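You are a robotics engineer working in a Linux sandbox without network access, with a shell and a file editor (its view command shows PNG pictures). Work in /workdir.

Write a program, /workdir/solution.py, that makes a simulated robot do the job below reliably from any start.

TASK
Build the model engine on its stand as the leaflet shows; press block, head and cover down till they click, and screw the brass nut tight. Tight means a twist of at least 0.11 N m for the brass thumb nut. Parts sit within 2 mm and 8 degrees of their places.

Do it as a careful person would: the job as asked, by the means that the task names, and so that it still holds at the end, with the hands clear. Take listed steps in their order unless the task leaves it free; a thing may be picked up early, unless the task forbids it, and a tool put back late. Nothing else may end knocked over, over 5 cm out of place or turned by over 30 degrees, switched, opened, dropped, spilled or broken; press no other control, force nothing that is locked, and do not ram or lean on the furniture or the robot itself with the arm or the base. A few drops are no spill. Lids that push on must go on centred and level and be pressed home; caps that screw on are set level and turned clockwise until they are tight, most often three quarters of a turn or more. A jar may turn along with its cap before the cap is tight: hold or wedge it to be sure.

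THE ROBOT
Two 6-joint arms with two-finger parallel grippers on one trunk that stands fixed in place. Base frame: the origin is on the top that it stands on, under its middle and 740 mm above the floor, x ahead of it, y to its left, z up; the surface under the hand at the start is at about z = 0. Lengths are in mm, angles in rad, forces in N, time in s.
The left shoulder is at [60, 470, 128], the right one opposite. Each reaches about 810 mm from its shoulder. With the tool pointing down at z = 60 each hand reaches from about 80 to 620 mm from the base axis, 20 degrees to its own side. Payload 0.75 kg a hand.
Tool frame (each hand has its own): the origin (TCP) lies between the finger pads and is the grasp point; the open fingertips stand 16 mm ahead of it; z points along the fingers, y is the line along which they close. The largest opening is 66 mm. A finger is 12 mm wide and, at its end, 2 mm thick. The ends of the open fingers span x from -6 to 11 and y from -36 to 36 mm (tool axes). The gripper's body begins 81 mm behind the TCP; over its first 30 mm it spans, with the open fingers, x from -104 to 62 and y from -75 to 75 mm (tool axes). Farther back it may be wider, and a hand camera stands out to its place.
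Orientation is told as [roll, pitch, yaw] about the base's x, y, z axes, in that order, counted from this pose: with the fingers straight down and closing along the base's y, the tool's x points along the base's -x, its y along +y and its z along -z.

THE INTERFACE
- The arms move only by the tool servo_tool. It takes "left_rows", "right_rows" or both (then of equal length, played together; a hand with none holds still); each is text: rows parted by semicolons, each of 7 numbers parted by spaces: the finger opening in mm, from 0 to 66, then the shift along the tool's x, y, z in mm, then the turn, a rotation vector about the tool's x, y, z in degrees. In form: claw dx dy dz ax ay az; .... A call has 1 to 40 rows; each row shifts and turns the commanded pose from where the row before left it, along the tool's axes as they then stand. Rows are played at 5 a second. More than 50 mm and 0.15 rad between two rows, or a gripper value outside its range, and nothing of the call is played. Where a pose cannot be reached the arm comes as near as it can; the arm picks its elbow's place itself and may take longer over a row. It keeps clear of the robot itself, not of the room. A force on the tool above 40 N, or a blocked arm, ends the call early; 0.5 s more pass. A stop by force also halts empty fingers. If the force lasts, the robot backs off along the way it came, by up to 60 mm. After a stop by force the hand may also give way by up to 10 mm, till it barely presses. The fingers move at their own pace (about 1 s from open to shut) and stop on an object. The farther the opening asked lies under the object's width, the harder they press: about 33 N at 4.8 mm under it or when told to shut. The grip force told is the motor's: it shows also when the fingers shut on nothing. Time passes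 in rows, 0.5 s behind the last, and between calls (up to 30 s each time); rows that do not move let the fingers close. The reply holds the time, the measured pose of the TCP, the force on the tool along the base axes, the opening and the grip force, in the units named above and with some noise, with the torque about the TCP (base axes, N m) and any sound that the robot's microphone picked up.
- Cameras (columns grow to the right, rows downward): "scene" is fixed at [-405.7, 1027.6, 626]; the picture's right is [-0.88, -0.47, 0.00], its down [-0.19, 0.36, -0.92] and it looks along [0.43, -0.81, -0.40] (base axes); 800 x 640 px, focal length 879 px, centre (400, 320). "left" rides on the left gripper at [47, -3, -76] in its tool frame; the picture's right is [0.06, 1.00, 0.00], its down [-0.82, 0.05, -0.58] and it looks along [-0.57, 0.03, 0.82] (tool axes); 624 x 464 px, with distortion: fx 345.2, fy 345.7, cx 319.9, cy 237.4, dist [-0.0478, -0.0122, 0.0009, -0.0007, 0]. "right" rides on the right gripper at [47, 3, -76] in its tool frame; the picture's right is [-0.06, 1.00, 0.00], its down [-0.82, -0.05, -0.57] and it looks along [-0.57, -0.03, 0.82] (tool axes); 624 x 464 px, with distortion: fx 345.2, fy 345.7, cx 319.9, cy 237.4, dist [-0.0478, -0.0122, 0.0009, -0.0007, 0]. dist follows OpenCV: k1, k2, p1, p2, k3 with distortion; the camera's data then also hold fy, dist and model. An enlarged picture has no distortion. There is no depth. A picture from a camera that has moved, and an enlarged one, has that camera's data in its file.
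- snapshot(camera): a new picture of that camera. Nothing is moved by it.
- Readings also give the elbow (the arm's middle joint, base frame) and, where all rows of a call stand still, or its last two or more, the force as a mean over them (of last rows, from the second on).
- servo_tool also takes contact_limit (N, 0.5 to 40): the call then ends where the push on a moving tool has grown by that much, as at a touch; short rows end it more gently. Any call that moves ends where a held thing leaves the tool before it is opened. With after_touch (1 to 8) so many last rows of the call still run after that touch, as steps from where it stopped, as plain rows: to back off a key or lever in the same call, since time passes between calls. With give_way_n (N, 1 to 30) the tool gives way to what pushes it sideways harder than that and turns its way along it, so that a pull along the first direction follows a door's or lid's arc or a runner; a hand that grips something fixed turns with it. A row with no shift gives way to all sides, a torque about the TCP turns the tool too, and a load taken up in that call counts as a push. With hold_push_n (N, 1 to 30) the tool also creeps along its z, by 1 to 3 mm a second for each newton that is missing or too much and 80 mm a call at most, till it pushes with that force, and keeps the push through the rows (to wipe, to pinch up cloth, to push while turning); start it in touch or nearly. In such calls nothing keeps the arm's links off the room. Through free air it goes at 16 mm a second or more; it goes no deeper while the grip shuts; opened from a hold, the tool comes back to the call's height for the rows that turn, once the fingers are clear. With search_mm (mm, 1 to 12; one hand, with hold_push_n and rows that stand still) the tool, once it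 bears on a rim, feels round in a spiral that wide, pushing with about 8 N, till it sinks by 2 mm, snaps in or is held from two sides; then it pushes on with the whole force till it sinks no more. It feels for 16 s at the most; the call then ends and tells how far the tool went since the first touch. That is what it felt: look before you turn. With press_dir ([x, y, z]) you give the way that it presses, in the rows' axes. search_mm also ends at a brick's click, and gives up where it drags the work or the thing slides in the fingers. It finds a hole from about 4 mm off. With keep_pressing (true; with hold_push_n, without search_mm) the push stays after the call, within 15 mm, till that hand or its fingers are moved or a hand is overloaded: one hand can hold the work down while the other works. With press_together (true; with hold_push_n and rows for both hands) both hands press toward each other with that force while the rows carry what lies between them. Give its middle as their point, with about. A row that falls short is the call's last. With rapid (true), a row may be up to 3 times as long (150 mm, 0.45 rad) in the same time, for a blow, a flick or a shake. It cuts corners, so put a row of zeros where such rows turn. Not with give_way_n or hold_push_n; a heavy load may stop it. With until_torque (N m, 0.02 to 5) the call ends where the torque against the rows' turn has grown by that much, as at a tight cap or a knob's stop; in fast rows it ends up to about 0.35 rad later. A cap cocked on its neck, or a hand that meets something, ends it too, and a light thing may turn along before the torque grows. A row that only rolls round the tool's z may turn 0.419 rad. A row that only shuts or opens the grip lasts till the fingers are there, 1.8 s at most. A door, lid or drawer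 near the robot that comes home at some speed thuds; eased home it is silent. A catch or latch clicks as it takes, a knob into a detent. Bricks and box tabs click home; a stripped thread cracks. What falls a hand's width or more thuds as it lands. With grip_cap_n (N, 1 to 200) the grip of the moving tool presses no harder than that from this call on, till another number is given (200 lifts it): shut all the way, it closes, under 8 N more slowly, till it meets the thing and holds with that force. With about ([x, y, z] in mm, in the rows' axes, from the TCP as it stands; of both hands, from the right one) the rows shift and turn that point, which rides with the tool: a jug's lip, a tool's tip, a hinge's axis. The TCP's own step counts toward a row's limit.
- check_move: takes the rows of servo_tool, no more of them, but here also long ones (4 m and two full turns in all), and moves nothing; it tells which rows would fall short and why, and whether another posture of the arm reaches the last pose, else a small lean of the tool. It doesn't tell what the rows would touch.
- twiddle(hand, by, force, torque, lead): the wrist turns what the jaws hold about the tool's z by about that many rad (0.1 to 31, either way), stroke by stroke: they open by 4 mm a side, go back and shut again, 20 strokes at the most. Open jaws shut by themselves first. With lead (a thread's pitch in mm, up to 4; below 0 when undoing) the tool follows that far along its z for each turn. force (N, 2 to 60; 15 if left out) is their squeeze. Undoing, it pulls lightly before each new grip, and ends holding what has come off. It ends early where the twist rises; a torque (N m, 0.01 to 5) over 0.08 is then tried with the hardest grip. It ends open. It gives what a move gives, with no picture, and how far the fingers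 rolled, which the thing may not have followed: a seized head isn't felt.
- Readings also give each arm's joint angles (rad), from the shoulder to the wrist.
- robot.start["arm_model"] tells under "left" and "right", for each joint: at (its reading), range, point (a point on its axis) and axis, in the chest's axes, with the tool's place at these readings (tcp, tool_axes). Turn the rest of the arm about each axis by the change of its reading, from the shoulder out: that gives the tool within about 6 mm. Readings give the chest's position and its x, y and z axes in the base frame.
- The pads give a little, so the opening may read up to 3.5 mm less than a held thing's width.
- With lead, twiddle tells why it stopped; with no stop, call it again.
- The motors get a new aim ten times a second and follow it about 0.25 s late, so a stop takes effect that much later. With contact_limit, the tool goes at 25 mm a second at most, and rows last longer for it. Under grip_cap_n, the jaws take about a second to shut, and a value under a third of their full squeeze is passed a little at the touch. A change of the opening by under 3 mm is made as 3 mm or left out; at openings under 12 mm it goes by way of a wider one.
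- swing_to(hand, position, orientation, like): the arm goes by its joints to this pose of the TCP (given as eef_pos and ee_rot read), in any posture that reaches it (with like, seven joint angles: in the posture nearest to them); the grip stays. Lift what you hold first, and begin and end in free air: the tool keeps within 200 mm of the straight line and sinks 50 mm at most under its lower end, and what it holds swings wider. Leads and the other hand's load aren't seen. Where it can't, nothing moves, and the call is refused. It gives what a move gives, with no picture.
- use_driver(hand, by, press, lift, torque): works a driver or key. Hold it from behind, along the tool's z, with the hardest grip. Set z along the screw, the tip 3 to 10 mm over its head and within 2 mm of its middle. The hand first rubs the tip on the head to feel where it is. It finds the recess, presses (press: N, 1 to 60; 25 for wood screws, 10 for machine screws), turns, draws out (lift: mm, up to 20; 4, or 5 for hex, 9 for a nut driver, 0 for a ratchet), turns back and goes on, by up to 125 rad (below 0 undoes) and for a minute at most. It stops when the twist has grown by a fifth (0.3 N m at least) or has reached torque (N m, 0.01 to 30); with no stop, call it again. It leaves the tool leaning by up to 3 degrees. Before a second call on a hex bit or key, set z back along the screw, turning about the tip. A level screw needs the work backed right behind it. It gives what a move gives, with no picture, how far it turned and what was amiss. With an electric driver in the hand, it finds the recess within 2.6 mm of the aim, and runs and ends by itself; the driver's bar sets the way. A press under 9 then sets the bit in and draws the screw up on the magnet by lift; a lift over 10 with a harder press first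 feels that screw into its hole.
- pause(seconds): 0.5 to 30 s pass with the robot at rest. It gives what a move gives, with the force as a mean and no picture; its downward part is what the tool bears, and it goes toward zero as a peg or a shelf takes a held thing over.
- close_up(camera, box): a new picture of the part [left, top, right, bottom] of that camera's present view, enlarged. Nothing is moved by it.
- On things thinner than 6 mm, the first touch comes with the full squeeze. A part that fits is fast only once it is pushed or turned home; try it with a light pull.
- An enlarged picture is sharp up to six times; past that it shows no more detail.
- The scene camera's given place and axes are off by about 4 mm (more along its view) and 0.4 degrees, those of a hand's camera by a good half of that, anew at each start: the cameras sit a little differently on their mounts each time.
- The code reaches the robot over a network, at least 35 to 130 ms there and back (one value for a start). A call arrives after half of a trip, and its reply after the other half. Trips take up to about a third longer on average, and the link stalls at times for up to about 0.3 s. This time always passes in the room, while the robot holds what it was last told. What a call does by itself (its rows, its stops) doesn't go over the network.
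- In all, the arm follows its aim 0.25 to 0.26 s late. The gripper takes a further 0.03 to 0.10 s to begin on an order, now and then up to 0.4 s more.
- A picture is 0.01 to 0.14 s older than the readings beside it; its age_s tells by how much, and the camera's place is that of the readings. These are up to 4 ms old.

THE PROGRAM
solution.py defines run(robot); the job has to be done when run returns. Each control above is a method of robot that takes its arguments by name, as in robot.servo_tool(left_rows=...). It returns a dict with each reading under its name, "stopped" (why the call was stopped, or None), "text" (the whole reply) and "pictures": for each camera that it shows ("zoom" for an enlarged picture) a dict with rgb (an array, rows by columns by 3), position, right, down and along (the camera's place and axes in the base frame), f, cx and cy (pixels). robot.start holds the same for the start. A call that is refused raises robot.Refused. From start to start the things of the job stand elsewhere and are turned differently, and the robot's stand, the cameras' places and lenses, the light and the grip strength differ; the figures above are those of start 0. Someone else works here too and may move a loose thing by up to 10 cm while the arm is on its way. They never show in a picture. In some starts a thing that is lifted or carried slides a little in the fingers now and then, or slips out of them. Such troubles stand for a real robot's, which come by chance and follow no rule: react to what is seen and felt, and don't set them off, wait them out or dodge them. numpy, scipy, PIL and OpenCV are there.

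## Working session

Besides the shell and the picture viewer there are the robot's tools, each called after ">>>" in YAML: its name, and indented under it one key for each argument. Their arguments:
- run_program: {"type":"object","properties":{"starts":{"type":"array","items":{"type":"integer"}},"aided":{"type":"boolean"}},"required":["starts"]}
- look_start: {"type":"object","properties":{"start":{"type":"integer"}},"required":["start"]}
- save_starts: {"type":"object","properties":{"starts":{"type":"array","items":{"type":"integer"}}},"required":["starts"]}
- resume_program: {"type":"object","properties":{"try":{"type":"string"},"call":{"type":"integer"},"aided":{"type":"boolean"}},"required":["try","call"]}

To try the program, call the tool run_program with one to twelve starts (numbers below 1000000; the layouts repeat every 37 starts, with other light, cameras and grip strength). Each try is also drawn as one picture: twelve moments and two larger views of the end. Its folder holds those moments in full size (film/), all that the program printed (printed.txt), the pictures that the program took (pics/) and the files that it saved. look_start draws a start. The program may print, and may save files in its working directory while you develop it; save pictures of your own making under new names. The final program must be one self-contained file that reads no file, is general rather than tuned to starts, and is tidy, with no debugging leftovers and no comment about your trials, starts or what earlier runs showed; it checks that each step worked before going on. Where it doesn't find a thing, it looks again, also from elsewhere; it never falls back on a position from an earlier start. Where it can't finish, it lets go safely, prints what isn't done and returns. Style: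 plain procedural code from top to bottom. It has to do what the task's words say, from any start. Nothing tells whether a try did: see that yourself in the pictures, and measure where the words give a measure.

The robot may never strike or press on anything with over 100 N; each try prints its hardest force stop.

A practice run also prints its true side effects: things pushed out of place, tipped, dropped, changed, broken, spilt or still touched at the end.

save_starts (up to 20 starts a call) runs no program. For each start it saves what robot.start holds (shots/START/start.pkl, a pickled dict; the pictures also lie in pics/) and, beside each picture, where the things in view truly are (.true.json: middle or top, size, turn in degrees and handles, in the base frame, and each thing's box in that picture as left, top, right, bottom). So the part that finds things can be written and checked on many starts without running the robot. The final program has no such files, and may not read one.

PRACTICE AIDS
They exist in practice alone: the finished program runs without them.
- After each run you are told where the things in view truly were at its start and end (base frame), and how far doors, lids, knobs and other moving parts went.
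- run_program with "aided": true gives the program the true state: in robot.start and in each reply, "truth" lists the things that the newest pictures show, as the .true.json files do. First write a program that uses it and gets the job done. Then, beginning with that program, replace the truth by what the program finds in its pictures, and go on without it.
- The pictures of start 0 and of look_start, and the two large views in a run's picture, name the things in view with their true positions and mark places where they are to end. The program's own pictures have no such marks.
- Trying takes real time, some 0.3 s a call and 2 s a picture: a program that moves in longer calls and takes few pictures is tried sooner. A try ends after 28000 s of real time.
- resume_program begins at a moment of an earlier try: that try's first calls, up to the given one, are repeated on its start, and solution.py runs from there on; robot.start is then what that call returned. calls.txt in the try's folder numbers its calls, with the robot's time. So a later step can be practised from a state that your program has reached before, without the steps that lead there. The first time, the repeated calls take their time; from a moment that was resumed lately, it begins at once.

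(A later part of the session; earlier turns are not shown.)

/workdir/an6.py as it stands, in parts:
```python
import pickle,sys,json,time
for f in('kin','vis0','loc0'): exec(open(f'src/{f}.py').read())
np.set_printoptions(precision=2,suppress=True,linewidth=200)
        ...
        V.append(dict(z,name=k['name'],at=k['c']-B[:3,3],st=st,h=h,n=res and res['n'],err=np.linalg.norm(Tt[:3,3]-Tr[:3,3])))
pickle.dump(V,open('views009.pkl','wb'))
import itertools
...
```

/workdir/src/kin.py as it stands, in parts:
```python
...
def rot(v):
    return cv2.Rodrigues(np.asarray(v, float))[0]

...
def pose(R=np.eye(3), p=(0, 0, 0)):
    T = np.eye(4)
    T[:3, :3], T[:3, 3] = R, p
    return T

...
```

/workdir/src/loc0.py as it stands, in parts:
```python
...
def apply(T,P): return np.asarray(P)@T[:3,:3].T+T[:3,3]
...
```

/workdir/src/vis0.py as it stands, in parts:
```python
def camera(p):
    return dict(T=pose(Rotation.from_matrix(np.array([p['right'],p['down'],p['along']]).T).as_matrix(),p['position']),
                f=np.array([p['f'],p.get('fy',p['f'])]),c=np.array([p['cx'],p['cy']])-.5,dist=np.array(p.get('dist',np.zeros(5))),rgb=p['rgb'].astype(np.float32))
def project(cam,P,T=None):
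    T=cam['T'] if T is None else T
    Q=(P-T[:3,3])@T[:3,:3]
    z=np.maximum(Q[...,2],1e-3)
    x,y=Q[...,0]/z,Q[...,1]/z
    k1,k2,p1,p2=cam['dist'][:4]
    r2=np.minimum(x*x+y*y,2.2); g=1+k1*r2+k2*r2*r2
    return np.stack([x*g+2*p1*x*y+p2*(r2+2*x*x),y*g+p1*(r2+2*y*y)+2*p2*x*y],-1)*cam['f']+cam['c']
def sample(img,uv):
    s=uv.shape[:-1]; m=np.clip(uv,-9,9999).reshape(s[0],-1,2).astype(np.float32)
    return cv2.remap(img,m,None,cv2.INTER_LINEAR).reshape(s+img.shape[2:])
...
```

View /workdir/v/a.png

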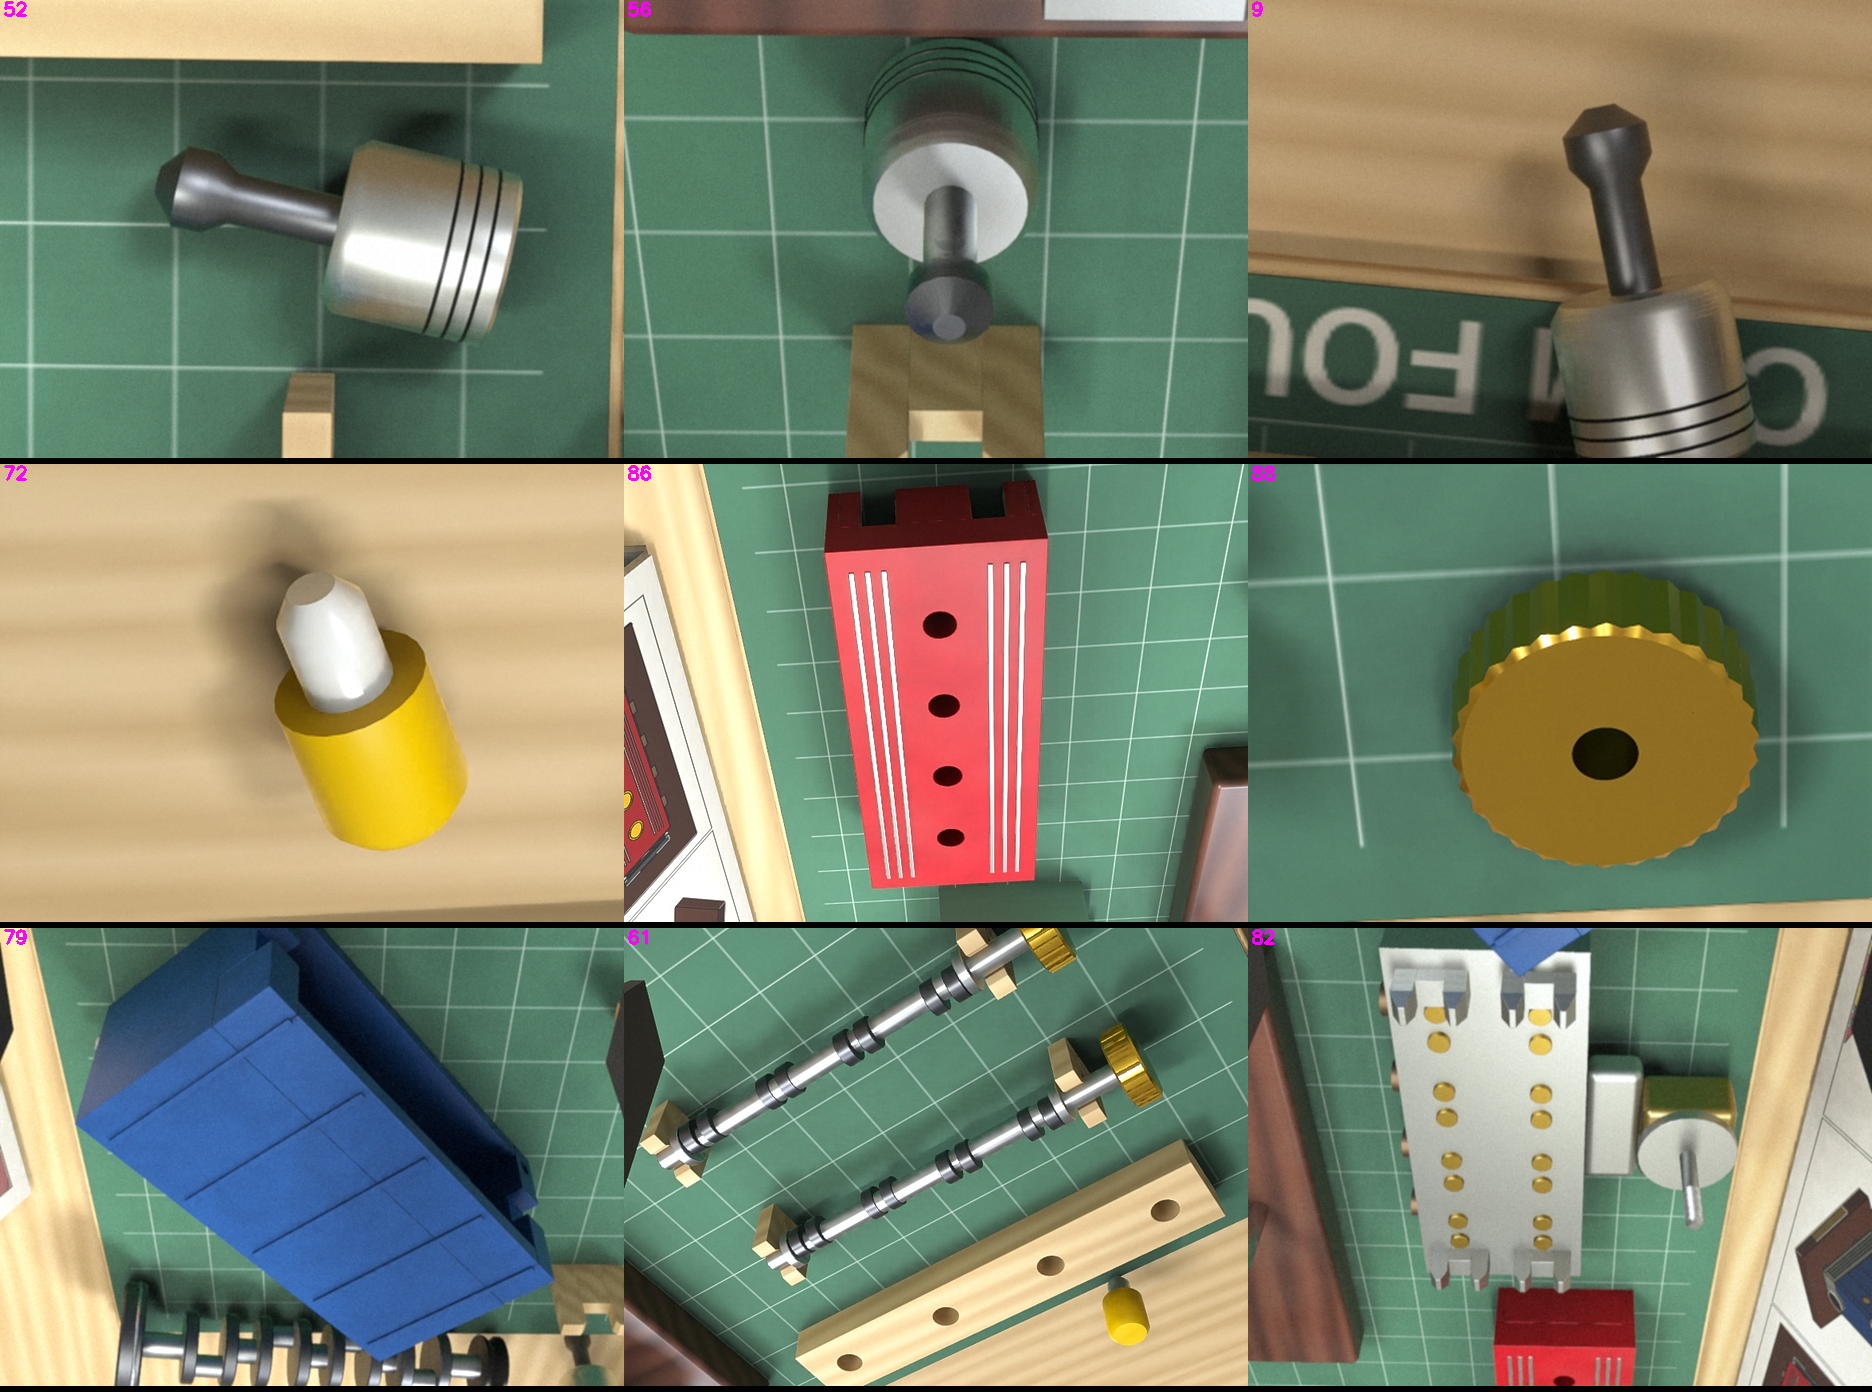

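```bash
cd /workdir; cat > orth.py <<'E'
import pickle,sys,json,time
for f in('kin','vis0','loc0'): exec(open(f'src/{f}.py').read())
V=pickle.load(open('views009.pkl','rb'))
def orth(i,T,xr,yr,s):
    xs=np.arange(xr[0],xr[1],1/s);ys=np.arange(yr[1],yr[0],-1/s)
    P=np.stack(np.broadcast_arrays(xs[None],ys[:,None],0.),-1)
    return sample(V[i]['rgb'],project(V[i],apply(T,P)))
def ruled(ids,T,xr,yr,s,step=10):
    im=np.mean([orth(i,T,xr,yr,s) for i in ids],0).astype(np.uint8)[:,:,::-1].copy()
    for x in range(xr[0],xr[1]):
        u=int((x-xr[0])*s)
        if x%step==0: im[::6,u]=(255,0,255); cv2.putText(im,str(x),(u-8,22),0,.4,(255,255,0))
        im[:8 if x%5==0 else 4,u]=255
    for y in range(yr[0]+1,yr[1]):
        v=int((yr[1]-y)*s)
        if y%step==0: im[v,::6]=(255,0,255); cv2.putText(im,str(y),(10,v+4),0,.4,(255,255,0))
        im[v,:8 if y%5==0 else 4]=255
    return im
def P(x,y,z,yaw=-90): return pose(rot(Z*np.radians(yaw)),[x,y,z])
def sweep(ids,x,y,xr,yr,zs):
    sc=[]
    for z in zs:
        g=[]
        for i in ids:
            a=orth(i,P(x,y,z),xr,yr,4).astype(np.float32); e=np.sqrt((cv2.Sobel(a,-1,1,0)**2+cv2.Sobel(a,-1,0,1)**2).sum(-1)); e=e/(e+100); g.append((e-e.mean()).ravel()/e.std())
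        sc.append(np.mean(np.mean(g,0)**2))
    return zs[np.argmax(sc)].round(2),max(sc)
def stack(ims,out='v/a.png'):
    w=max(i.shape[1] for i in ims); cv2.imwrite(out,np.vstack([np.pad(i,((0,3),(0,w-i.shape[1]),(0,0))) for i in ims]))
if __name__=='__main__':
    zs=sweep([89,90,91,92,93,94],-69,0,(-70,70),(-30,30),np.arange(30,55,.25));print('sump',zs)
    print('plinth',sweep([89,90,91,92,93,94],-57,0,(-100,100),(55,68),np.arange(5,25,.25)))
    zh=sweep([81,82,83,84],70,40,(-70,70),(-30,30),np.arange(15,35,.25));print('head',zh)
    print('plate',sweep([81,82,83,84],125,40,(-18,18),(-18,18),np.arange(25,45,.25)))
    print('cam',sweep([59,60,61,62],-62,-213,(-55,35),(-7,7),np.arange(10,20,.25)))
    print('cover',sweep([85,86],90,-130,(-70,70),(-30,30),np.arange(20,35,.25)))
    print('rack',sweep([59,60,61,62],-118,-198,(-85,85),(-16,16),np.arange(8,25,.25)))
    stack([ruled([59],P(-62,-213,15),(-80,80),(-15,15),10),ruled([0],P(-35,218,24),(-80,80),(-25,25),10),ruled([89],P(-69,0,zs[0]),(-80,80),(-32,32),10)])
    stack([ruled([81],P(70,40,zh[0]),(-72,72),(-33,75),9),ruled([85],P(90,-130,28),(-72,72),(-30,30),9)],'v/b.png')
E
python3 orth.py
```

```text
sump (np.float64(50.5), np.float32(0.35473597))
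plinth (np.float64(17.75), np.float32(0.4071605))
head (np.float64(23.5), np.float32(0.57357645))
plate (np.float64(29.5), np.float32(0.48096898))
cam (np.float64(17.25), np.float32(0.48590872))
cover (np.float64(27.75), np.float32(0.88469094))
rack (np.float64(12.75), np.float32(0.8031813))
```

View /workdir/v/a.png

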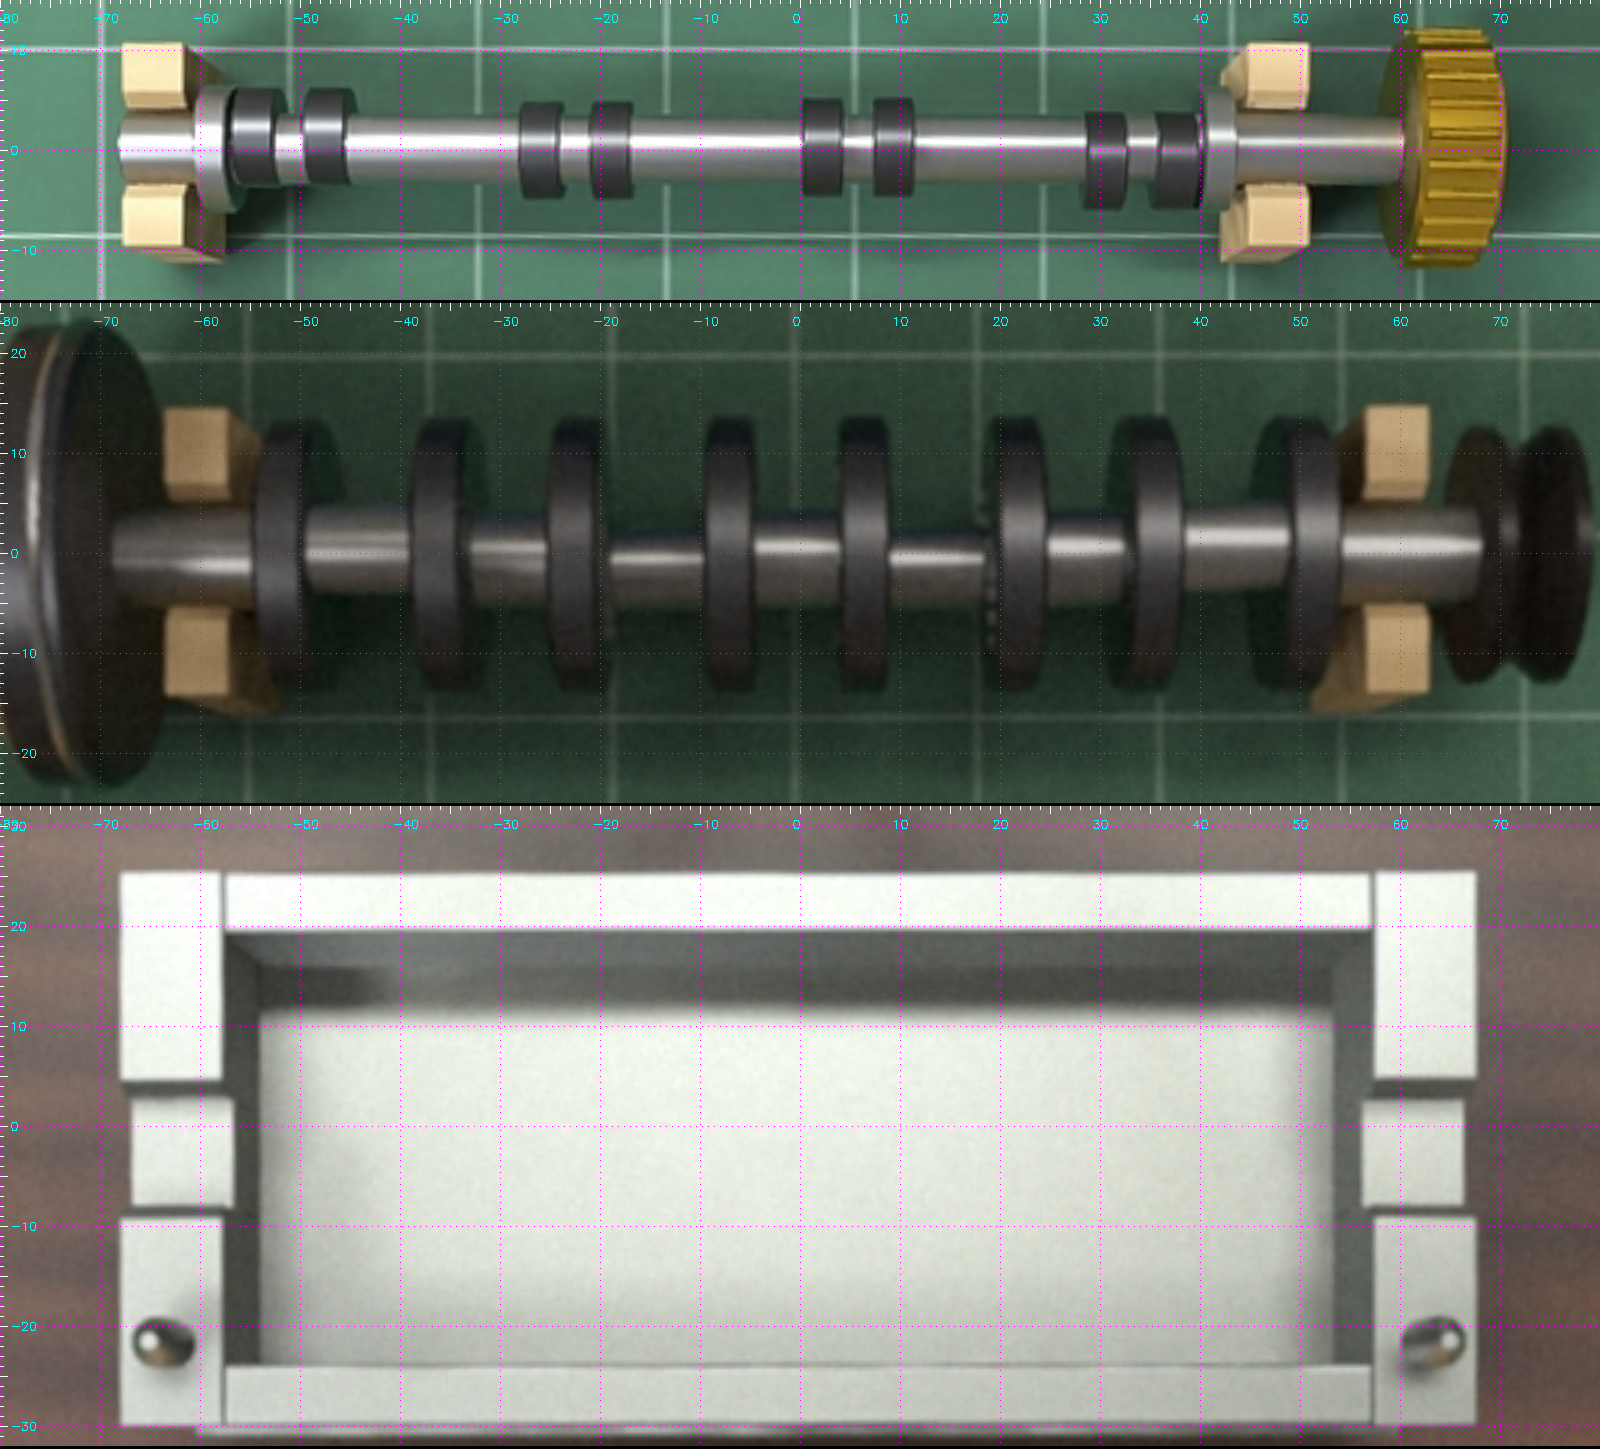

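View /workdir/v/b.png

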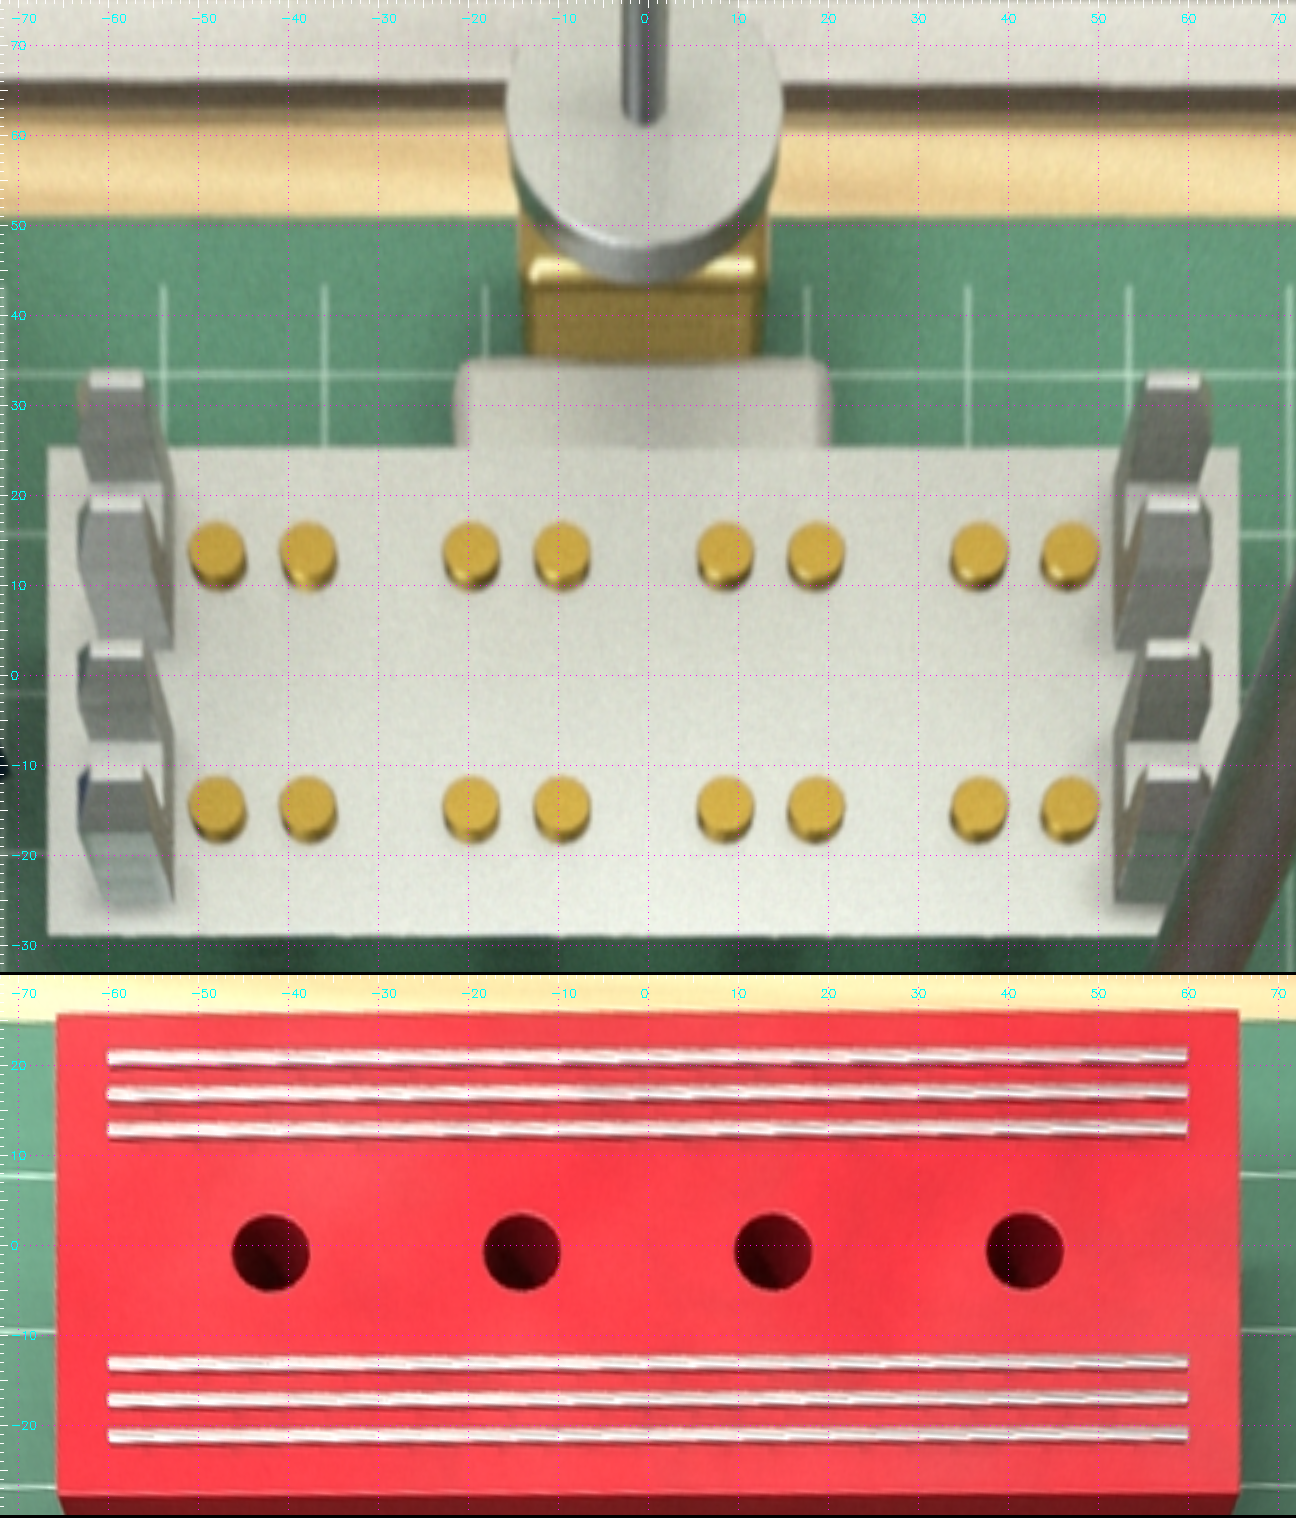

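```bash
cd /workdir; mkdir -p old; mv src/* old/; sed -i "s#src/{f}#old/{f}#" an*.py orth.py
cat > src/00_base.py <<'E'
"""Builds the model engine on its stand, in the leaflet's order.

The hand cameras do all the measuring. The mat's grid and the stand tell where a hand truly is; simple models of the
parts, fitted to colours and edges, tell where the parts lie, how they sit in the fingers and whether they are home.
Lengths are in mm and angles in rad. A pose is a 4 x 4 matrix, a small motion six numbers (shift, then turn).
"""
import itertools

import cv2
import numpy as np
from scipy.ndimage import gaussian_filter1d
from scipy.spatial.transform import Rotation

# ---------------------------------------------------------------------------------------------------------------------
# Poses
# ---------------------------------------------------------------------------------------------------------------------

X, Y, Z = np.eye(3)
DOWN = np.diag([-1.0, 1.0, -1.0])
norm = np.linalg.norm


def unit(v):
    return v / np.maximum(norm(v, axis=-1, keepdims=True), 1e-9)


def rot(v):
    return Rotation.from_rotvec(v).as_matrix()


def rotvec(R):
    return Rotation.from_matrix(R).as_rotvec()


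def pose(R=np.eye(3), p=(0, 0, 0)):
    T = np.zeros(np.broadcast_shapes(np.shape(R)[:-2], np.shape(p)[:-1]) + (4, 4))
    T[..., :3, :3], T[..., :3, 3], T[..., 3, 3] = R, p, 1
    return T


def shift(x, y, z):
    return pose(p=(x, y, z))


def turn(v):
    return pose(rot(v))


def inv(T):
    return np.linalg.inv(T)


def apply(T, points):
    return np.asarray(points, float) @ np.swapaxes(T[..., :3, :3], -1, -2) + T[..., None, :3, 3]


def point(T, p):
    return T[:3, :3] @ np.asarray(p, float) + T[:3, 3]


def nudge(T, motion):
    """The pose shifted, and turned about its own origin, along the outer axes."""
    return pose(rot(motion[..., 3:]) @ T[..., :3, :3], T[..., :3, 3] + motion[..., :3])


def offset(A, B):
    """The motion that nudges A into B."""
    return np.r_[B[:3, 3] - A[:3, 3], rotvec(B[:3, :3] @ A[:3, :3].T)]


def angle(a, b):
    return np.arccos(np.clip(np.sum(a * b, -1), -1, 1))


def swing(a, b):
    """The least turn that takes direction a to direction b."""
    return rot(unit(np.cross(a, b + [1e-7, 2e-7, 3e-7])) * angle(a, b)[..., None])


def spread(shifts, turns, R=np.eye(3)):
    """The covariance of a motion, from its standard deviations along the axes R."""
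    A = np.kron(np.eye(2), R) * np.r_[shifts * np.ones(3), turns * np.ones(3)]
    return A @ A.T


E
cat > src/10_shape.py <<'E'
# ---------------------------------------------------------------------------------------------------------------------
# Shapes: solids (for hiding and for clearance), marks (edges and lines to look for) and skin (painted surface points)
# ---------------------------------------------------------------------------------------------------------------------

EDGE, DARK_LINE, LIGHT_LINE = range(3)
GREEN, WOOD, BLUE, RED, YELLOW, ORANGE, GREY, DARK, STEEL, BRASS, PLAIN = range(11)


def spaced(a, b, step):
    count = max(1, int(round(norm(np.subtract(b, a)) / step)))
    return np.linspace(a, b, 2 * count + 1)[1::2]


def line(a, b, look=EDGE, step=4):
    P = spaced(a, b, step)
    return [("marks", np.c_[P, np.tile([*unit(np.subtract(b, a)), look], (len(P), 1))])]


def ring(radius, at, look=EDGE):
    a = spaced(0, 2 * np.pi, min(0.6, 2.5 / radius))
    out = np.c_[np.cos(a), np.sin(a), 0 * a]
    return [("marks", np.c_[apply(at, out * radius), np.cross(Z, out) @ at[:3, :3].T, 0 * a + look])]


def frame(low, high, step=4):
    corners = np.array(list(itertools.product(*zip(low, high))), float)
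    pairs = [(a, b) for a, b in itertools.combinations(np.unique(corners, axis=0), 2) if np.sum(a != b) == 1]
    return sum((line(a, b, step=step) for a, b in pairs), [])


def slab(low, high, paint=PLAIN):
    low, high = np.minimum(low, high), np.maximum(low, high)
    size = high - low
    pieces = [("solids", [[*shift(*-(low + high) / 2).ravel(), *size / 2, 0, 0]])]
    for axis, side in itertools.product(range(3), (-1, 1)):
        ticks = [spaced(a, b, 7) for a, b in zip(low, high)]
        ticks[axis] = [high[axis] if side > 0 else low[axis]]
        P = np.array(list(itertools.product(*ticks)))
        facet = [*np.eye(3)[axis] * side, size.prod() / size[axis] / len(P), paint]
        pieces.append(("skin", np.c_[P, np.tile(facet, (len(P), 1))]))
    return pieces


def box(low, high, paint=PLAIN):
    return slab(low, high, paint) + frame(low, high)


def lathe(profile, side=PLAIN, face=None, at=np.eye(4), rims=None):
    """A round solid from its profile of (radius, height) pairs; rims lists the pairs that show as an edge."""
    pieces = []
    closed = [(0, profile[0][1]), *profile, (0, profile[-1][1])]
    for (r0, z0), (r1, z1) in zip(closed, closed[1:]):
        if z1 > z0:
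            wide = max(r0, r1)
            place = inv(at @ shift(0, 0, (z0 + z1) / 2))
            pieces.append(("solids", [[*place.ravel(), wide, wide, (z1 - z0) / 2, r0, r1]]))
        slope = unit(np.array([z1 - z0, r0 - r1]))
        levels = spaced((r0, z0), (r1, z1), 3.5)
        for r, z in levels:
            a = spaced(0, 2 * np.pi, min(1, 3.5 / r))
            out = np.c_[np.cos(a), np.sin(a), 0 * a]
            area = 2 * np.pi * r * np.hypot(r1 - r0, z1 - z0) / len(levels) / len(a)
            paint = side if z1 > z0 or face is None else face
            normals = (out * slope[0] + Z * slope[1]) @ at[:3, :3].T
            pieces.append(("skin", np.c_[apply(at, out * r + Z * z), normals, 0 * a + area, 0 * a + paint]))
    for index in range(len(profile)) if rims is None else rims:
        pieces += ring(profile[index][0], at @ shift(0, 0, profile[index][1]))
    return pieces


def rod(radius, z0, z1, side=PLAIN, face=None, at=np.eye(4), rims=None):
    return lathe([(radius, z0), (radius, z1)], side, face, at, rims)


def pierce(solids, start, way, grow=0.0):
    """How far along each ray it leaves the last of the solids that it meets; minus infinity if it meets none."""
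    into = solids[:, :16].reshape(-1, 4, 4)
    half = np.maximum(solids[:, None, 16:19] + grow, 1e-3)
    r0, r1 = solids[:, 19:20], solids[:, 20:21]
    p, d = apply(into, start), way @ np.swapaxes(into[:, :3, :3], 1, 2) + 1e-9
    middle, reach = -p / d, half / abs(d)
    near, far = np.maximum((middle - reach).max(-1), 0), (middle + reach).min(-1)
    closest = -np.sum(p[..., :2] * d[..., :2], -1) / np.sum(d[..., :2] ** 2, -1)
    leaves = np.where(r0 + r1 == 0, far, -np.inf)
    for t in near, np.clip(closest, near, far), far:
        q = p + t[..., None] * d
        radius = (r0 + r1) / 2 + (r1 - r0) / 2 * q[..., 2] / half[..., 2] + grow
        chord = (radius ** 2 - q[..., 0] ** 2 - q[..., 1] ** 2) / np.sum(d[..., :2] ** 2, -1)
        end = np.minimum(closest + np.sqrt(np.maximum(chord + (t - closest) ** 2, 0)), far)
        leaves = np.where((chord > 0) & (r0 + r1 > 0), np.maximum(leaves, end), leaves)
    return np.where(near < far, leaves, -np.inf).max(0)


def shape(*groups):
    pieces = sum(groups, [])
    made = {key: np.vstack([rows for name, rows in pieces if name == key] or [np.zeros((0, width))])
            for key, width in (("solids", 21), ("marks", 7), ("skin", 8))}
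    skin = made["skin"]
    buried = np.ones(len(skin), bool)
    for way in X, -X, Y, -Y, Z, -Z:
        buried &= pierce(made["solids"], skin[:, :3] + 0.1 * skin[:, 3:6], way[None]) > 0
    made["skin"] = skin[~buried]
    made["middle"] = (skin[:, :3].min(0) + skin[:, :3].max(0)) / 2
    made["radius"] = norm(skin[:, :3] - made["middle"], axis=1).max() + 3
    return made


def contours(solids, eye):
    """Marks along the lines where round solids curve out of the eye's sight."""
    rows = [np.zeros((0, 7))]
    for solid in solids[(solids[:, 19] > 0) & (solids[:, 18] > 0.9)]:
        into, half, r0, r1 = solid[:16].reshape(4, 4), *solid[18:]
        e = point(into, eye)
        cosine = ((r0 + r1) / 2 + (r1 - r0) / 2 * e[2] / half) / max(np.hypot(e[0], e[1]), 1e-6)
        if abs(cosine) < 0.95:
            for a in np.arctan2(e[1], e[0]) + np.arccos(cosine) * np.array([-1, 1]):
                out = np.array([np.cos(a), np.sin(a), 0])
                ends = (np.array([out * r0 - Z * half, out * r1 + Z * half]) - into[:3, 3]) @ into[:3, :3]
                rows.append(line(*ends, step=2.5)[0][1])
    return np.vstack(rows)


E
cat > src/30_vision.py <<'E'
# ---------------------------------------------------------------------------------------------------------------------
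# Pictures, and fitting poses to their edges
# ---------------------------------------------------------------------------------------------------------------------

def make_view(picture):
    axes = Rotation.from_matrix(np.array([picture["right"], picture["down"], picture["along"]]).T).as_matrix()
    rgb = np.asarray(picture["rgb"], np.float32)
    return dict(T=pose(axes, picture["position"]), rgb=rgb, free=np.ones(rgb.shape[:2], np.float32),
                focal=np.array([picture["f"], picture.get("fy", picture["f"])]),
                centre=np.array([picture["cx"], picture["cy"]]) - 0.5, lens=np.array(picture.get("dist", np.zeros(5))))


def project(view, P):
    Q = (P - view["T"][:3, 3]) @ view["T"][:3, :3]
    depth = np.maximum(Q[..., 2], 1e-3)
    x, y = Q[..., 0] / depth, Q[..., 1] / depth
    if view["lens"].any():
        k1, k2, p1, p2 = view["lens"][:4]
        x, y = np.clip(x, -9, 9), np.clip(y, -9, 9)
        r2 = np.minimum(x * x + y * y, 2.2)
        gain = 1 + k1 * r2 + k2 * r2 * r2 + 2 * p1 * y + 2 * p2 * x
        x, y = x * gain + p2 * r2, y * gain + p1 * r2
    return np.stack([x, y], -1) * view["focal"] + view["centre"]


def sight(view, pixels):
    """The directions in which these pixels look."""
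    flat = (np.reshape(pixels, (-1, 1, 2)) - view["centre"]) / view["focal"]
    flat = cv2.undistortPoints(flat, np.eye(3), view["lens"])[:, 0]
    return unit(np.c_[flat, np.ones(len(flat))]) @ view["T"][:3, :3].T


def sample(image, pixels):
    grid = np.clip(pixels, -9, 9999).reshape(len(pixels), -1, 2).astype(np.float32) if pixels.size else None
    values = cv2.remap(image, grid, None, cv2.INTER_LINEAR) if pixels.size else np.zeros(0)
    return values.reshape(pixels.shape[:-1] + image.shape[2:])


def hidden(P, eye, things, grow=-0.2):
    """Which of the points the things hide from the eye."""
    way = unit(eye - P)
    covered = np.zeros(len(P), bool)
    for thing in things:
        form, T = SHAPES[thing["kind"]], thing["T"]
        near = ~covered & (norm(np.cross(point(T, form["middle"]) - P, way), axis=1) < form["radius"] + grow)
        if near.any():
            covered[near] = pierce(form["solids"], apply(inv(T), P[near]), way[near] @ T[:3, :3], grow) > 0
    return covered


def marks_in(view, shown, others=()):
    """The marks of the shown things that this view can see: rows of point, direction and look."""
    eye, rows = view["T"][:3, 3], []
    for thing in shown:
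        form, T = SHAPES[thing["kind"]], thing["T"]
        marks = np.vstack([form["marks"], contours(form["solids"], point(inv(T), eye))])
        rows.append(np.c_[apply(T, marks[:, :3]), marks[:, 3:6] @ T[:3, :3].T, marks[:, 6]])
    marks = np.vstack(rows)
    marks = marks[sample(view["free"], project(view, marks[:, :3])) > 0.99]
    marks = marks[abs(np.sum(unit(eye - marks[:, :3]) * marks[:, 3:6], 1)) < 0.96]
    return marks[~hidden(marks[:, :3], eye, shown) & ~hidden(marks[:, :3], eye, others)]


def edges_near(view, marks, pivot, doubt):
    """For each mark: its travel across itself for a motion, and the places and strengths of the edges beside it."""
    P, look = marks[:, :3], marks[:, 6:]
    at = project(view, P)
    slopes = np.stack([project(view, P + 0.05 * axis) - at for axis in np.eye(3)], 1) / 0.05
    along = unit(np.einsum("ni,nij->nj", marks[:, 3:6], slopes))
    across = along[:, ::-1] * [1, -1]
    scale = np.maximum(1, 0.17 * view["focal"][0] / norm(P - view["T"][:3, 3], axis=1))[:, None]
    rate = np.einsum("nij,nj->ni", slopes, across) / scale
    J = np.c_[rate, np.cross(P - pivot, rate)]
    reach = np.clip(2.5 * np.percentile(np.sqrt(np.sum(J @ doubt * J, 1)), 80), 3, 45)
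    steps = np.arange(-int(reach) - 3, int(reach) + 3.1, 0.5)
    path = at[:, None] + (across * scale)[:, None] * steps[:, None]
    sideways = along * scale * np.where(look == LIGHT_LINE, 1.8, 0.9)
    colours = sum(sample(view["rgb"], path + k * sideways[:, None]) for k in range(-2, 3)) / 5
    slope = norm(gaussian_filter1d(colours, 1.4, axis=1, order=1), axis=-1) / 2.2
    bend = gaussian_filter1d(colours.mean(-1), 2.4, axis=1, order=2, truncate=6) * 4
    strength = np.where(look == EDGE, slope, np.where(look == DARK_LINE, bend / 2, -bend))
    clear = gaussian_filter1d(sample(view["free"], path), 1.5, axis=1) > 0.95
    before, here, after = strength[:, 3:-5], strength[:, 4:-4], strength[:, 5:-3]
    peaks = np.where((here > before) & (here >= after) & (here > 0.3) & clear[:, 4:-4], here, 0)
    places = steps[4:-4] + np.clip(0.25 * (after - before) / np.maximum(2 * here - before - after, 1e-6), -1, 1)
    best = np.argsort(-peaks, axis=1)[:, :3 + int(reach / 6)]
    peaks = np.take_along_axis(peaks, best, 1)
    return J, np.take_along_axis(places, best, 1), peaks ** 2 / (1 + peaks ** 2)


def best_motion(J, places, strengths, so_far, doubt, starts):
    """The motion that lays most marks on edges, with its covariance and each mark's support."""
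    stiffness = np.linalg.inv(doubt)
    tries = np.random.default_rng(len(J)).normal(size=(starts, 6)) @ np.linalg.cholesky(doubt).T
    tries[0] = 0
    widest = np.clip(0.3 * np.sqrt(np.sum(J @ doubt * J, 1)).mean(), 1.2, 6) if starts > 1 else 1.2
    products = (J[:, :, None] * J[:, None]).reshape(-1, 36)
    for width in np.geomspace(widest, 0.6, 8):
        misses = places - (tries @ J.T)[..., None]
        pulls = strengths * np.exp(-0.5 * np.minimum((misses / width) ** 2, 60))
        nearest = pulls.argmax(-1)[..., None]
        support, miss = (np.take_along_axis(a, nearest, -1)[..., 0] for a in (pulls, misses))
        strain = (tries + so_far) @ stiffness
        keep = np.argsort(np.sum(strain * (tries + so_far), 1) * 0.3 - support.sum(1))[:(len(tries) + 1) // 2]
        weights = support[keep] / (0.6 * width + 0.15) ** 2
        firmness = (weights @ products).reshape(-1, 6, 6) + stiffness
        tries = tries[keep] + np.linalg.solve(firmness, ((weights * miss[keep]) @ J - strain[keep])[..., None])[..., 0]
    return tries[0], np.linalg.inv(firmness[0]), support[keep[0]]


def fit(observe, T, doubt, sense=1, starts=96):
    """Fits a pose to edges. observe(T) lists pairs of view and marks; sense is -1 where the camera is what moves."""
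    result = dict(T=T, doubt=doubt, support=0.0, share=0.0)
    for window, count in (doubt, starts), (doubt / 6, starts // 8 + 1), (doubt * 0, 1):
        now = result["T"]
        found = [edges_near(view, marks, now[:3, 3], window) for view, marks in observe(now) if len(marks)]
        if not found:
            break
        most = max(places.shape[1] for _, places, _ in found)
        J = np.vstack([sense * rates for rates, _, _ in found])
        places, strengths = (np.vstack([np.pad(f[k], ((0, 0), (0, most - f[k].shape[1]))) for f in found])
                             for k in (1, 2))
        motion, left, support = best_motion(J, places, strengths, offset(T, now), doubt, count)
        result = dict(T=nudge(now, motion), doubt=left, support=support.sum(), share=support.mean())
    return result


def fit_thing(kind, T, views, doubt, others=(), starts=96):
    return fit(lambda at: [(view, marks_in(view, [dict(kind=kind, T=at)], others)) for view in views],
               T, doubt, starts=starts)


E
cat > models.tpl <<'E'
BORES = (-42, -14, 14, 42)
MAT = np.array([318.0, 148.0])
SIDES = (-1, 1)
def board_shape():
    pitch = MAT / (16, 7.5)
    grid = [line((i * pitch[0], -118, 0), (i * pitch[0], 138, 0), LIGHT_LINE, 9.9) for i in range(-15, 16)]
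    grid += [line((-298 if j > -6 else -100, j * pitch[1], 0), (298, j * pitch[1], 0), LIGHT_LINE, 9.9) for j in np.arange(-6.5, 7)]
    racks = [box(($-303, $-122, 0), ($-123, $-94, $27)), box(($119, $-131, 0), ($277, $-105, $13))]
    racks += [ring($6, shift(x, -108, $27)) for x in (-285, -237, -189, -141)]
    racks += [ring($4.4, shift(x, -118, $13)) for x in (135, 177, 219, 261)]
    cradles = [slab((x - 3, -49, 0), (x + 3, -21, 28)) for x in (-276, -160)]
    cradles += [slab((x - 3, y - 10, 0), (x + 3, y + 10, 18)) for x in (150, 260) for y in (-62, -12)]
    return shape(frame((*-MAT, 0), (*MAT, 0), 10), *grid, *racks, *cradles)
def stand_shape():
    top=$57.5; y=$-70; low=$55.5; inner=$56
    ends=[box((s*inner,y+t*$6.8,40),(s*66,y+t*27,top)) for s in SIDES for t in SIDES]
    walls=[box((-inner,y+t*$21,40),(inner,y+t*27,low)) for t in SIDES]
    pins=[lathe([($2.5,top),($2.5,top+$5),($1,top+$9)],at=shift(s*$61,y-$19,0)) for s in SIDES]
    return shape(slab((-95,-120,0),(95,6,18)),frame((-$95,-$120,$17.5),($95,$6,$17.5)),slab((-66,y-27,34),(66,y+27,40)),rod($3.5,18,$132,at=shift(0,$-14,0)),*ends,*walls,*pins)
def crank_shape():
    a=$8;t=$2.25;r=$13.5
    webs=[rod(r,x+s*a-t,x+s*a+t,DARK) for x in BORES for s in SIDES]
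    return shape(rod($22,-$76,-$68.5,DARK),lathe([($12.5,$68),($10,72),($12.5,$76)],DARK,rims=(0,2)),rod($5,-68,-52,STEEL,rims=()),rod($5,52,68,STEEL,rims=()),*webs)
def cam_shape():
    lobes=[rod($4.8,x+s*$3.5-2,x+s*3.5+2,DARK) for x in BORES for s in SIDES]
    c=$49.3
    collars=[rod($6,s*c-1.5,s*c+1.5,STEEL) for s in SIDES]
    return shape(rod($3.25,-$59,69,STEEL),rod($11,$69,$76,BRASS),*lobes,*collars)
def block_shape():
    top=$66
    bores=[ring($12.0,shift(x,0,top)) for x in BORES]
    plugs=[rod($5.5,27,$27.8,BRASS,at=shift(x,0,$42)@turn(X*np.pi/2),rims=(1,)) for x in BORES]
    pins=[lathe([(2.5,top),(2.5,top+5),(1,top+9)],STEEL,at=shift(s*$61,-$19,0)) for s in SIDES]
    return shape(box((-66,-27,0),(66,27,top),BLUE),frame((-$56,-$22,0),(56,22,0)),*bores,*plugs,*pins)
def head_shape():
    top=$24; y=$56
    tappets=[rod($3,top,top+$2,YELLOW,at=shift(x+s*$5,t*$14,0),rims=(1,)) for x in BORES for s in SIDES for t in SIDES]
    forks=[slab((s*52,t*14+u*3.6,top),(s*58,t*14+u*9.5,top+12),GREY)+frame((s*$52,t*14+u*$6,top+$15),(s*$57,t*14+u*$7.5,top+15),2.5)[:0] for s in SIDES for t in SIDES for u in SIDES]
    return shape(box((-66,-27,0),(66,27,top),STEEL),slab((-21,27,4),(21,41,20),STEEL),slab((-13,43,8),(13,69,32),BRASS),rod($15,$33,$36,STEEL,GREY,at=shift(0,y,0)),rod($2.5,36,$56,STEEL,at=shift(0,y,0),rims=()),*tappets,*forks)
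def cover_shape():
    top=$27.5
    holes=[ring($4.3,shift(x,0,top)) for x in BORES]
    h=$28
    return shape(box((-66,-27,0),(66,27,top),RED),*holes,*[line((-60,s*y+t*$0.7,h),(60,s*y+t*0.7,h),step=12) for s in SIDES for t in SIDES for y in(13,17,21)],*[frame((66,s*$9.5,0),(66,s*$18.5,$18)) for s in SIDES])
def piston_shape():
    r=$11.5
    return shape(lathe([($10,$1),(r,$3),(r,$22.2),($10.8,23)],STEEL,GREY,rims=(0,3)),lathe([($1.8,-$23),($5,-$19.5),($5,-$17),($3.2,-$14),($3.2,1)],DARK,rims=(0,1)),*[ring(r,shift(0,0,z),DARK_LINE) for z in($15,$17.3,$19.6)])
def boot_shape():
    r=$7
    return shape(lathe([(r,-$3),(r,$11),($5.5,$13)],YELLOW,rims=(0,1,2)),lathe([($2.2,-13),($4,-$10),($4,-3)],GREY,rims=(0,2)))
def cleaner_shape():
    r=$24
    return shape(rod(r,-7,-$5,STEEL,GREY),rod($23,-5,5,ORANGE,rims=()),rod(r,$5,$7,STEEL,GREY),*[ring($3,shift(0,0,s*7)) for s in SIDES])
def nut_shape():
    h=$5
    return shape(lathe([($12.2,-5),($12.8,-4.2),($12.8,h-.8),($12.2,h)],BRASS,YELLOW,rims=(1,3)),ring($2.8,shift(0,0,h)),ring(2.8,shift(0,0,-5)))
E
cat > dev.py <<'E'
import pickle,sys,json,time,re,glob,os
for f in sorted(glob.glob('/workdir/src/*.py')): exec(compile(open(f).read(),f,'exec'))
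np.set_printoptions(precision=2,suppress=True,linewidth=200)
def draw(view,shown,others=(),k=1,label=None):
    im=np.clip(view['rgb'],0,255).astype(np.uint8)[:,:,::-1].copy()
    if k!=1: im=cv2.resize(im,None,fx=k,fy=k,interpolation=cv2.INTER_CUBIC)
    if len(shown):
      m=marks_in(view,shown,others)
      for a,b,l in zip(project(view,m[:,:3]),project(view,m[:,:3]+m[:,3:6]),m[:,6]):
        d=unit(b-a)*1.5;a=(a+.5)*k-.5
        cv2.line(im,tuple(((a-d)*16).astype(int).tolist()),tuple(((a+d)*16).astype(int).tolist()),[(255,0,255),(255,255,0),(0,0,255)][int(l)],1,cv2.LINE_AA,4)
    if label: cv2.putText(im,label,(3,14),0,.5,(0,0,0),3);cv2.putText(im,label,(3,14),0,.5,(255,255,255),1)
    return im
def sheet(ims,cols=3,out='/workdir/v/a.png',w=None):
    if w: ims=[cv2.resize(i,(w,int(i.shape[0]*w/i.shape[1])),interpolation=cv2.INTER_AREA) for i in ims]
    H=max(i.shape[0] for i in ims);W=max(i.shape[1] for i in ims)
    ims=[np.pad(i,((0,H-i.shape[0]),(0,W-i.shape[1]),(0,0))) for i in ims]
    while len(ims)%cols: ims.append(ims[0]*0)
    cv2.imwrite(out,np.vstack([np.hstack(ims[k:k+cols]) for k in range(0,len(ims),cols)]))
E
cat > fingers.py <<'E'
exec(open('dev.py').read())
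from scipy.optimize import least_squares
D=[]
for i in range(40):
    s=pickle.load(open(f'shots/{i}/start.pkl','rb'))
    for h in('left','right'):
        v=make_view(s['pictures'][h]); Tr=pose(Rotation.from_euler('xyz',s[h+'_ee_rot']).as_matrix()@DOWN,s[h+'_eef_pos']); v['T']=inv(Tr)@v['T']; D.append((v,s[h+'_width'],h))
for h in('left','right'):
    A=np.array([v['T'] for v,_,g in D if g==h]); M=pose(Rotation.from_matrix(A[:,:3,:3]).mean().as_matrix(),A[:,:3,3].mean(0)); print(h,M[:3,3],A[:,:3,3].std(0),np.std([offset(M,a)[3:]*1000 for a in A],0))
    for v,_,g in D:
        if g==h: v['T']=M
im=np.mean([v['rgb'] for v,_,h in D if h=='left'],0)
v=dict(D[0][0],rgb=im); o=draw(v,[],k=2)
for s in(-1,1):
  for sx in(-1,1):
    for out in(0,1):
        d=np.linspace(0,50,26);P=np.c_[2.5+sx*(5+.3*d),s*(33+(2+.42*d if out else .095*d)),16-d]
        for p in project(v,P): cv2.circle(o,tuple((p*2+.5).round().astype(int).tolist()),1,(255,0,255) if out else (0,255,0),-1)
cv2.imwrite('v/a.png',o[200:])
E
python3 fingers.py
```

```text
left [ 47.18  -2.66 -75.91] [0.45 0.51 0.18] [1.1  1.1  1.05]
right [ 47.04   2.53 -76.19] [0.67 0.73 0.18] [1.04 1.01 1.03]
```

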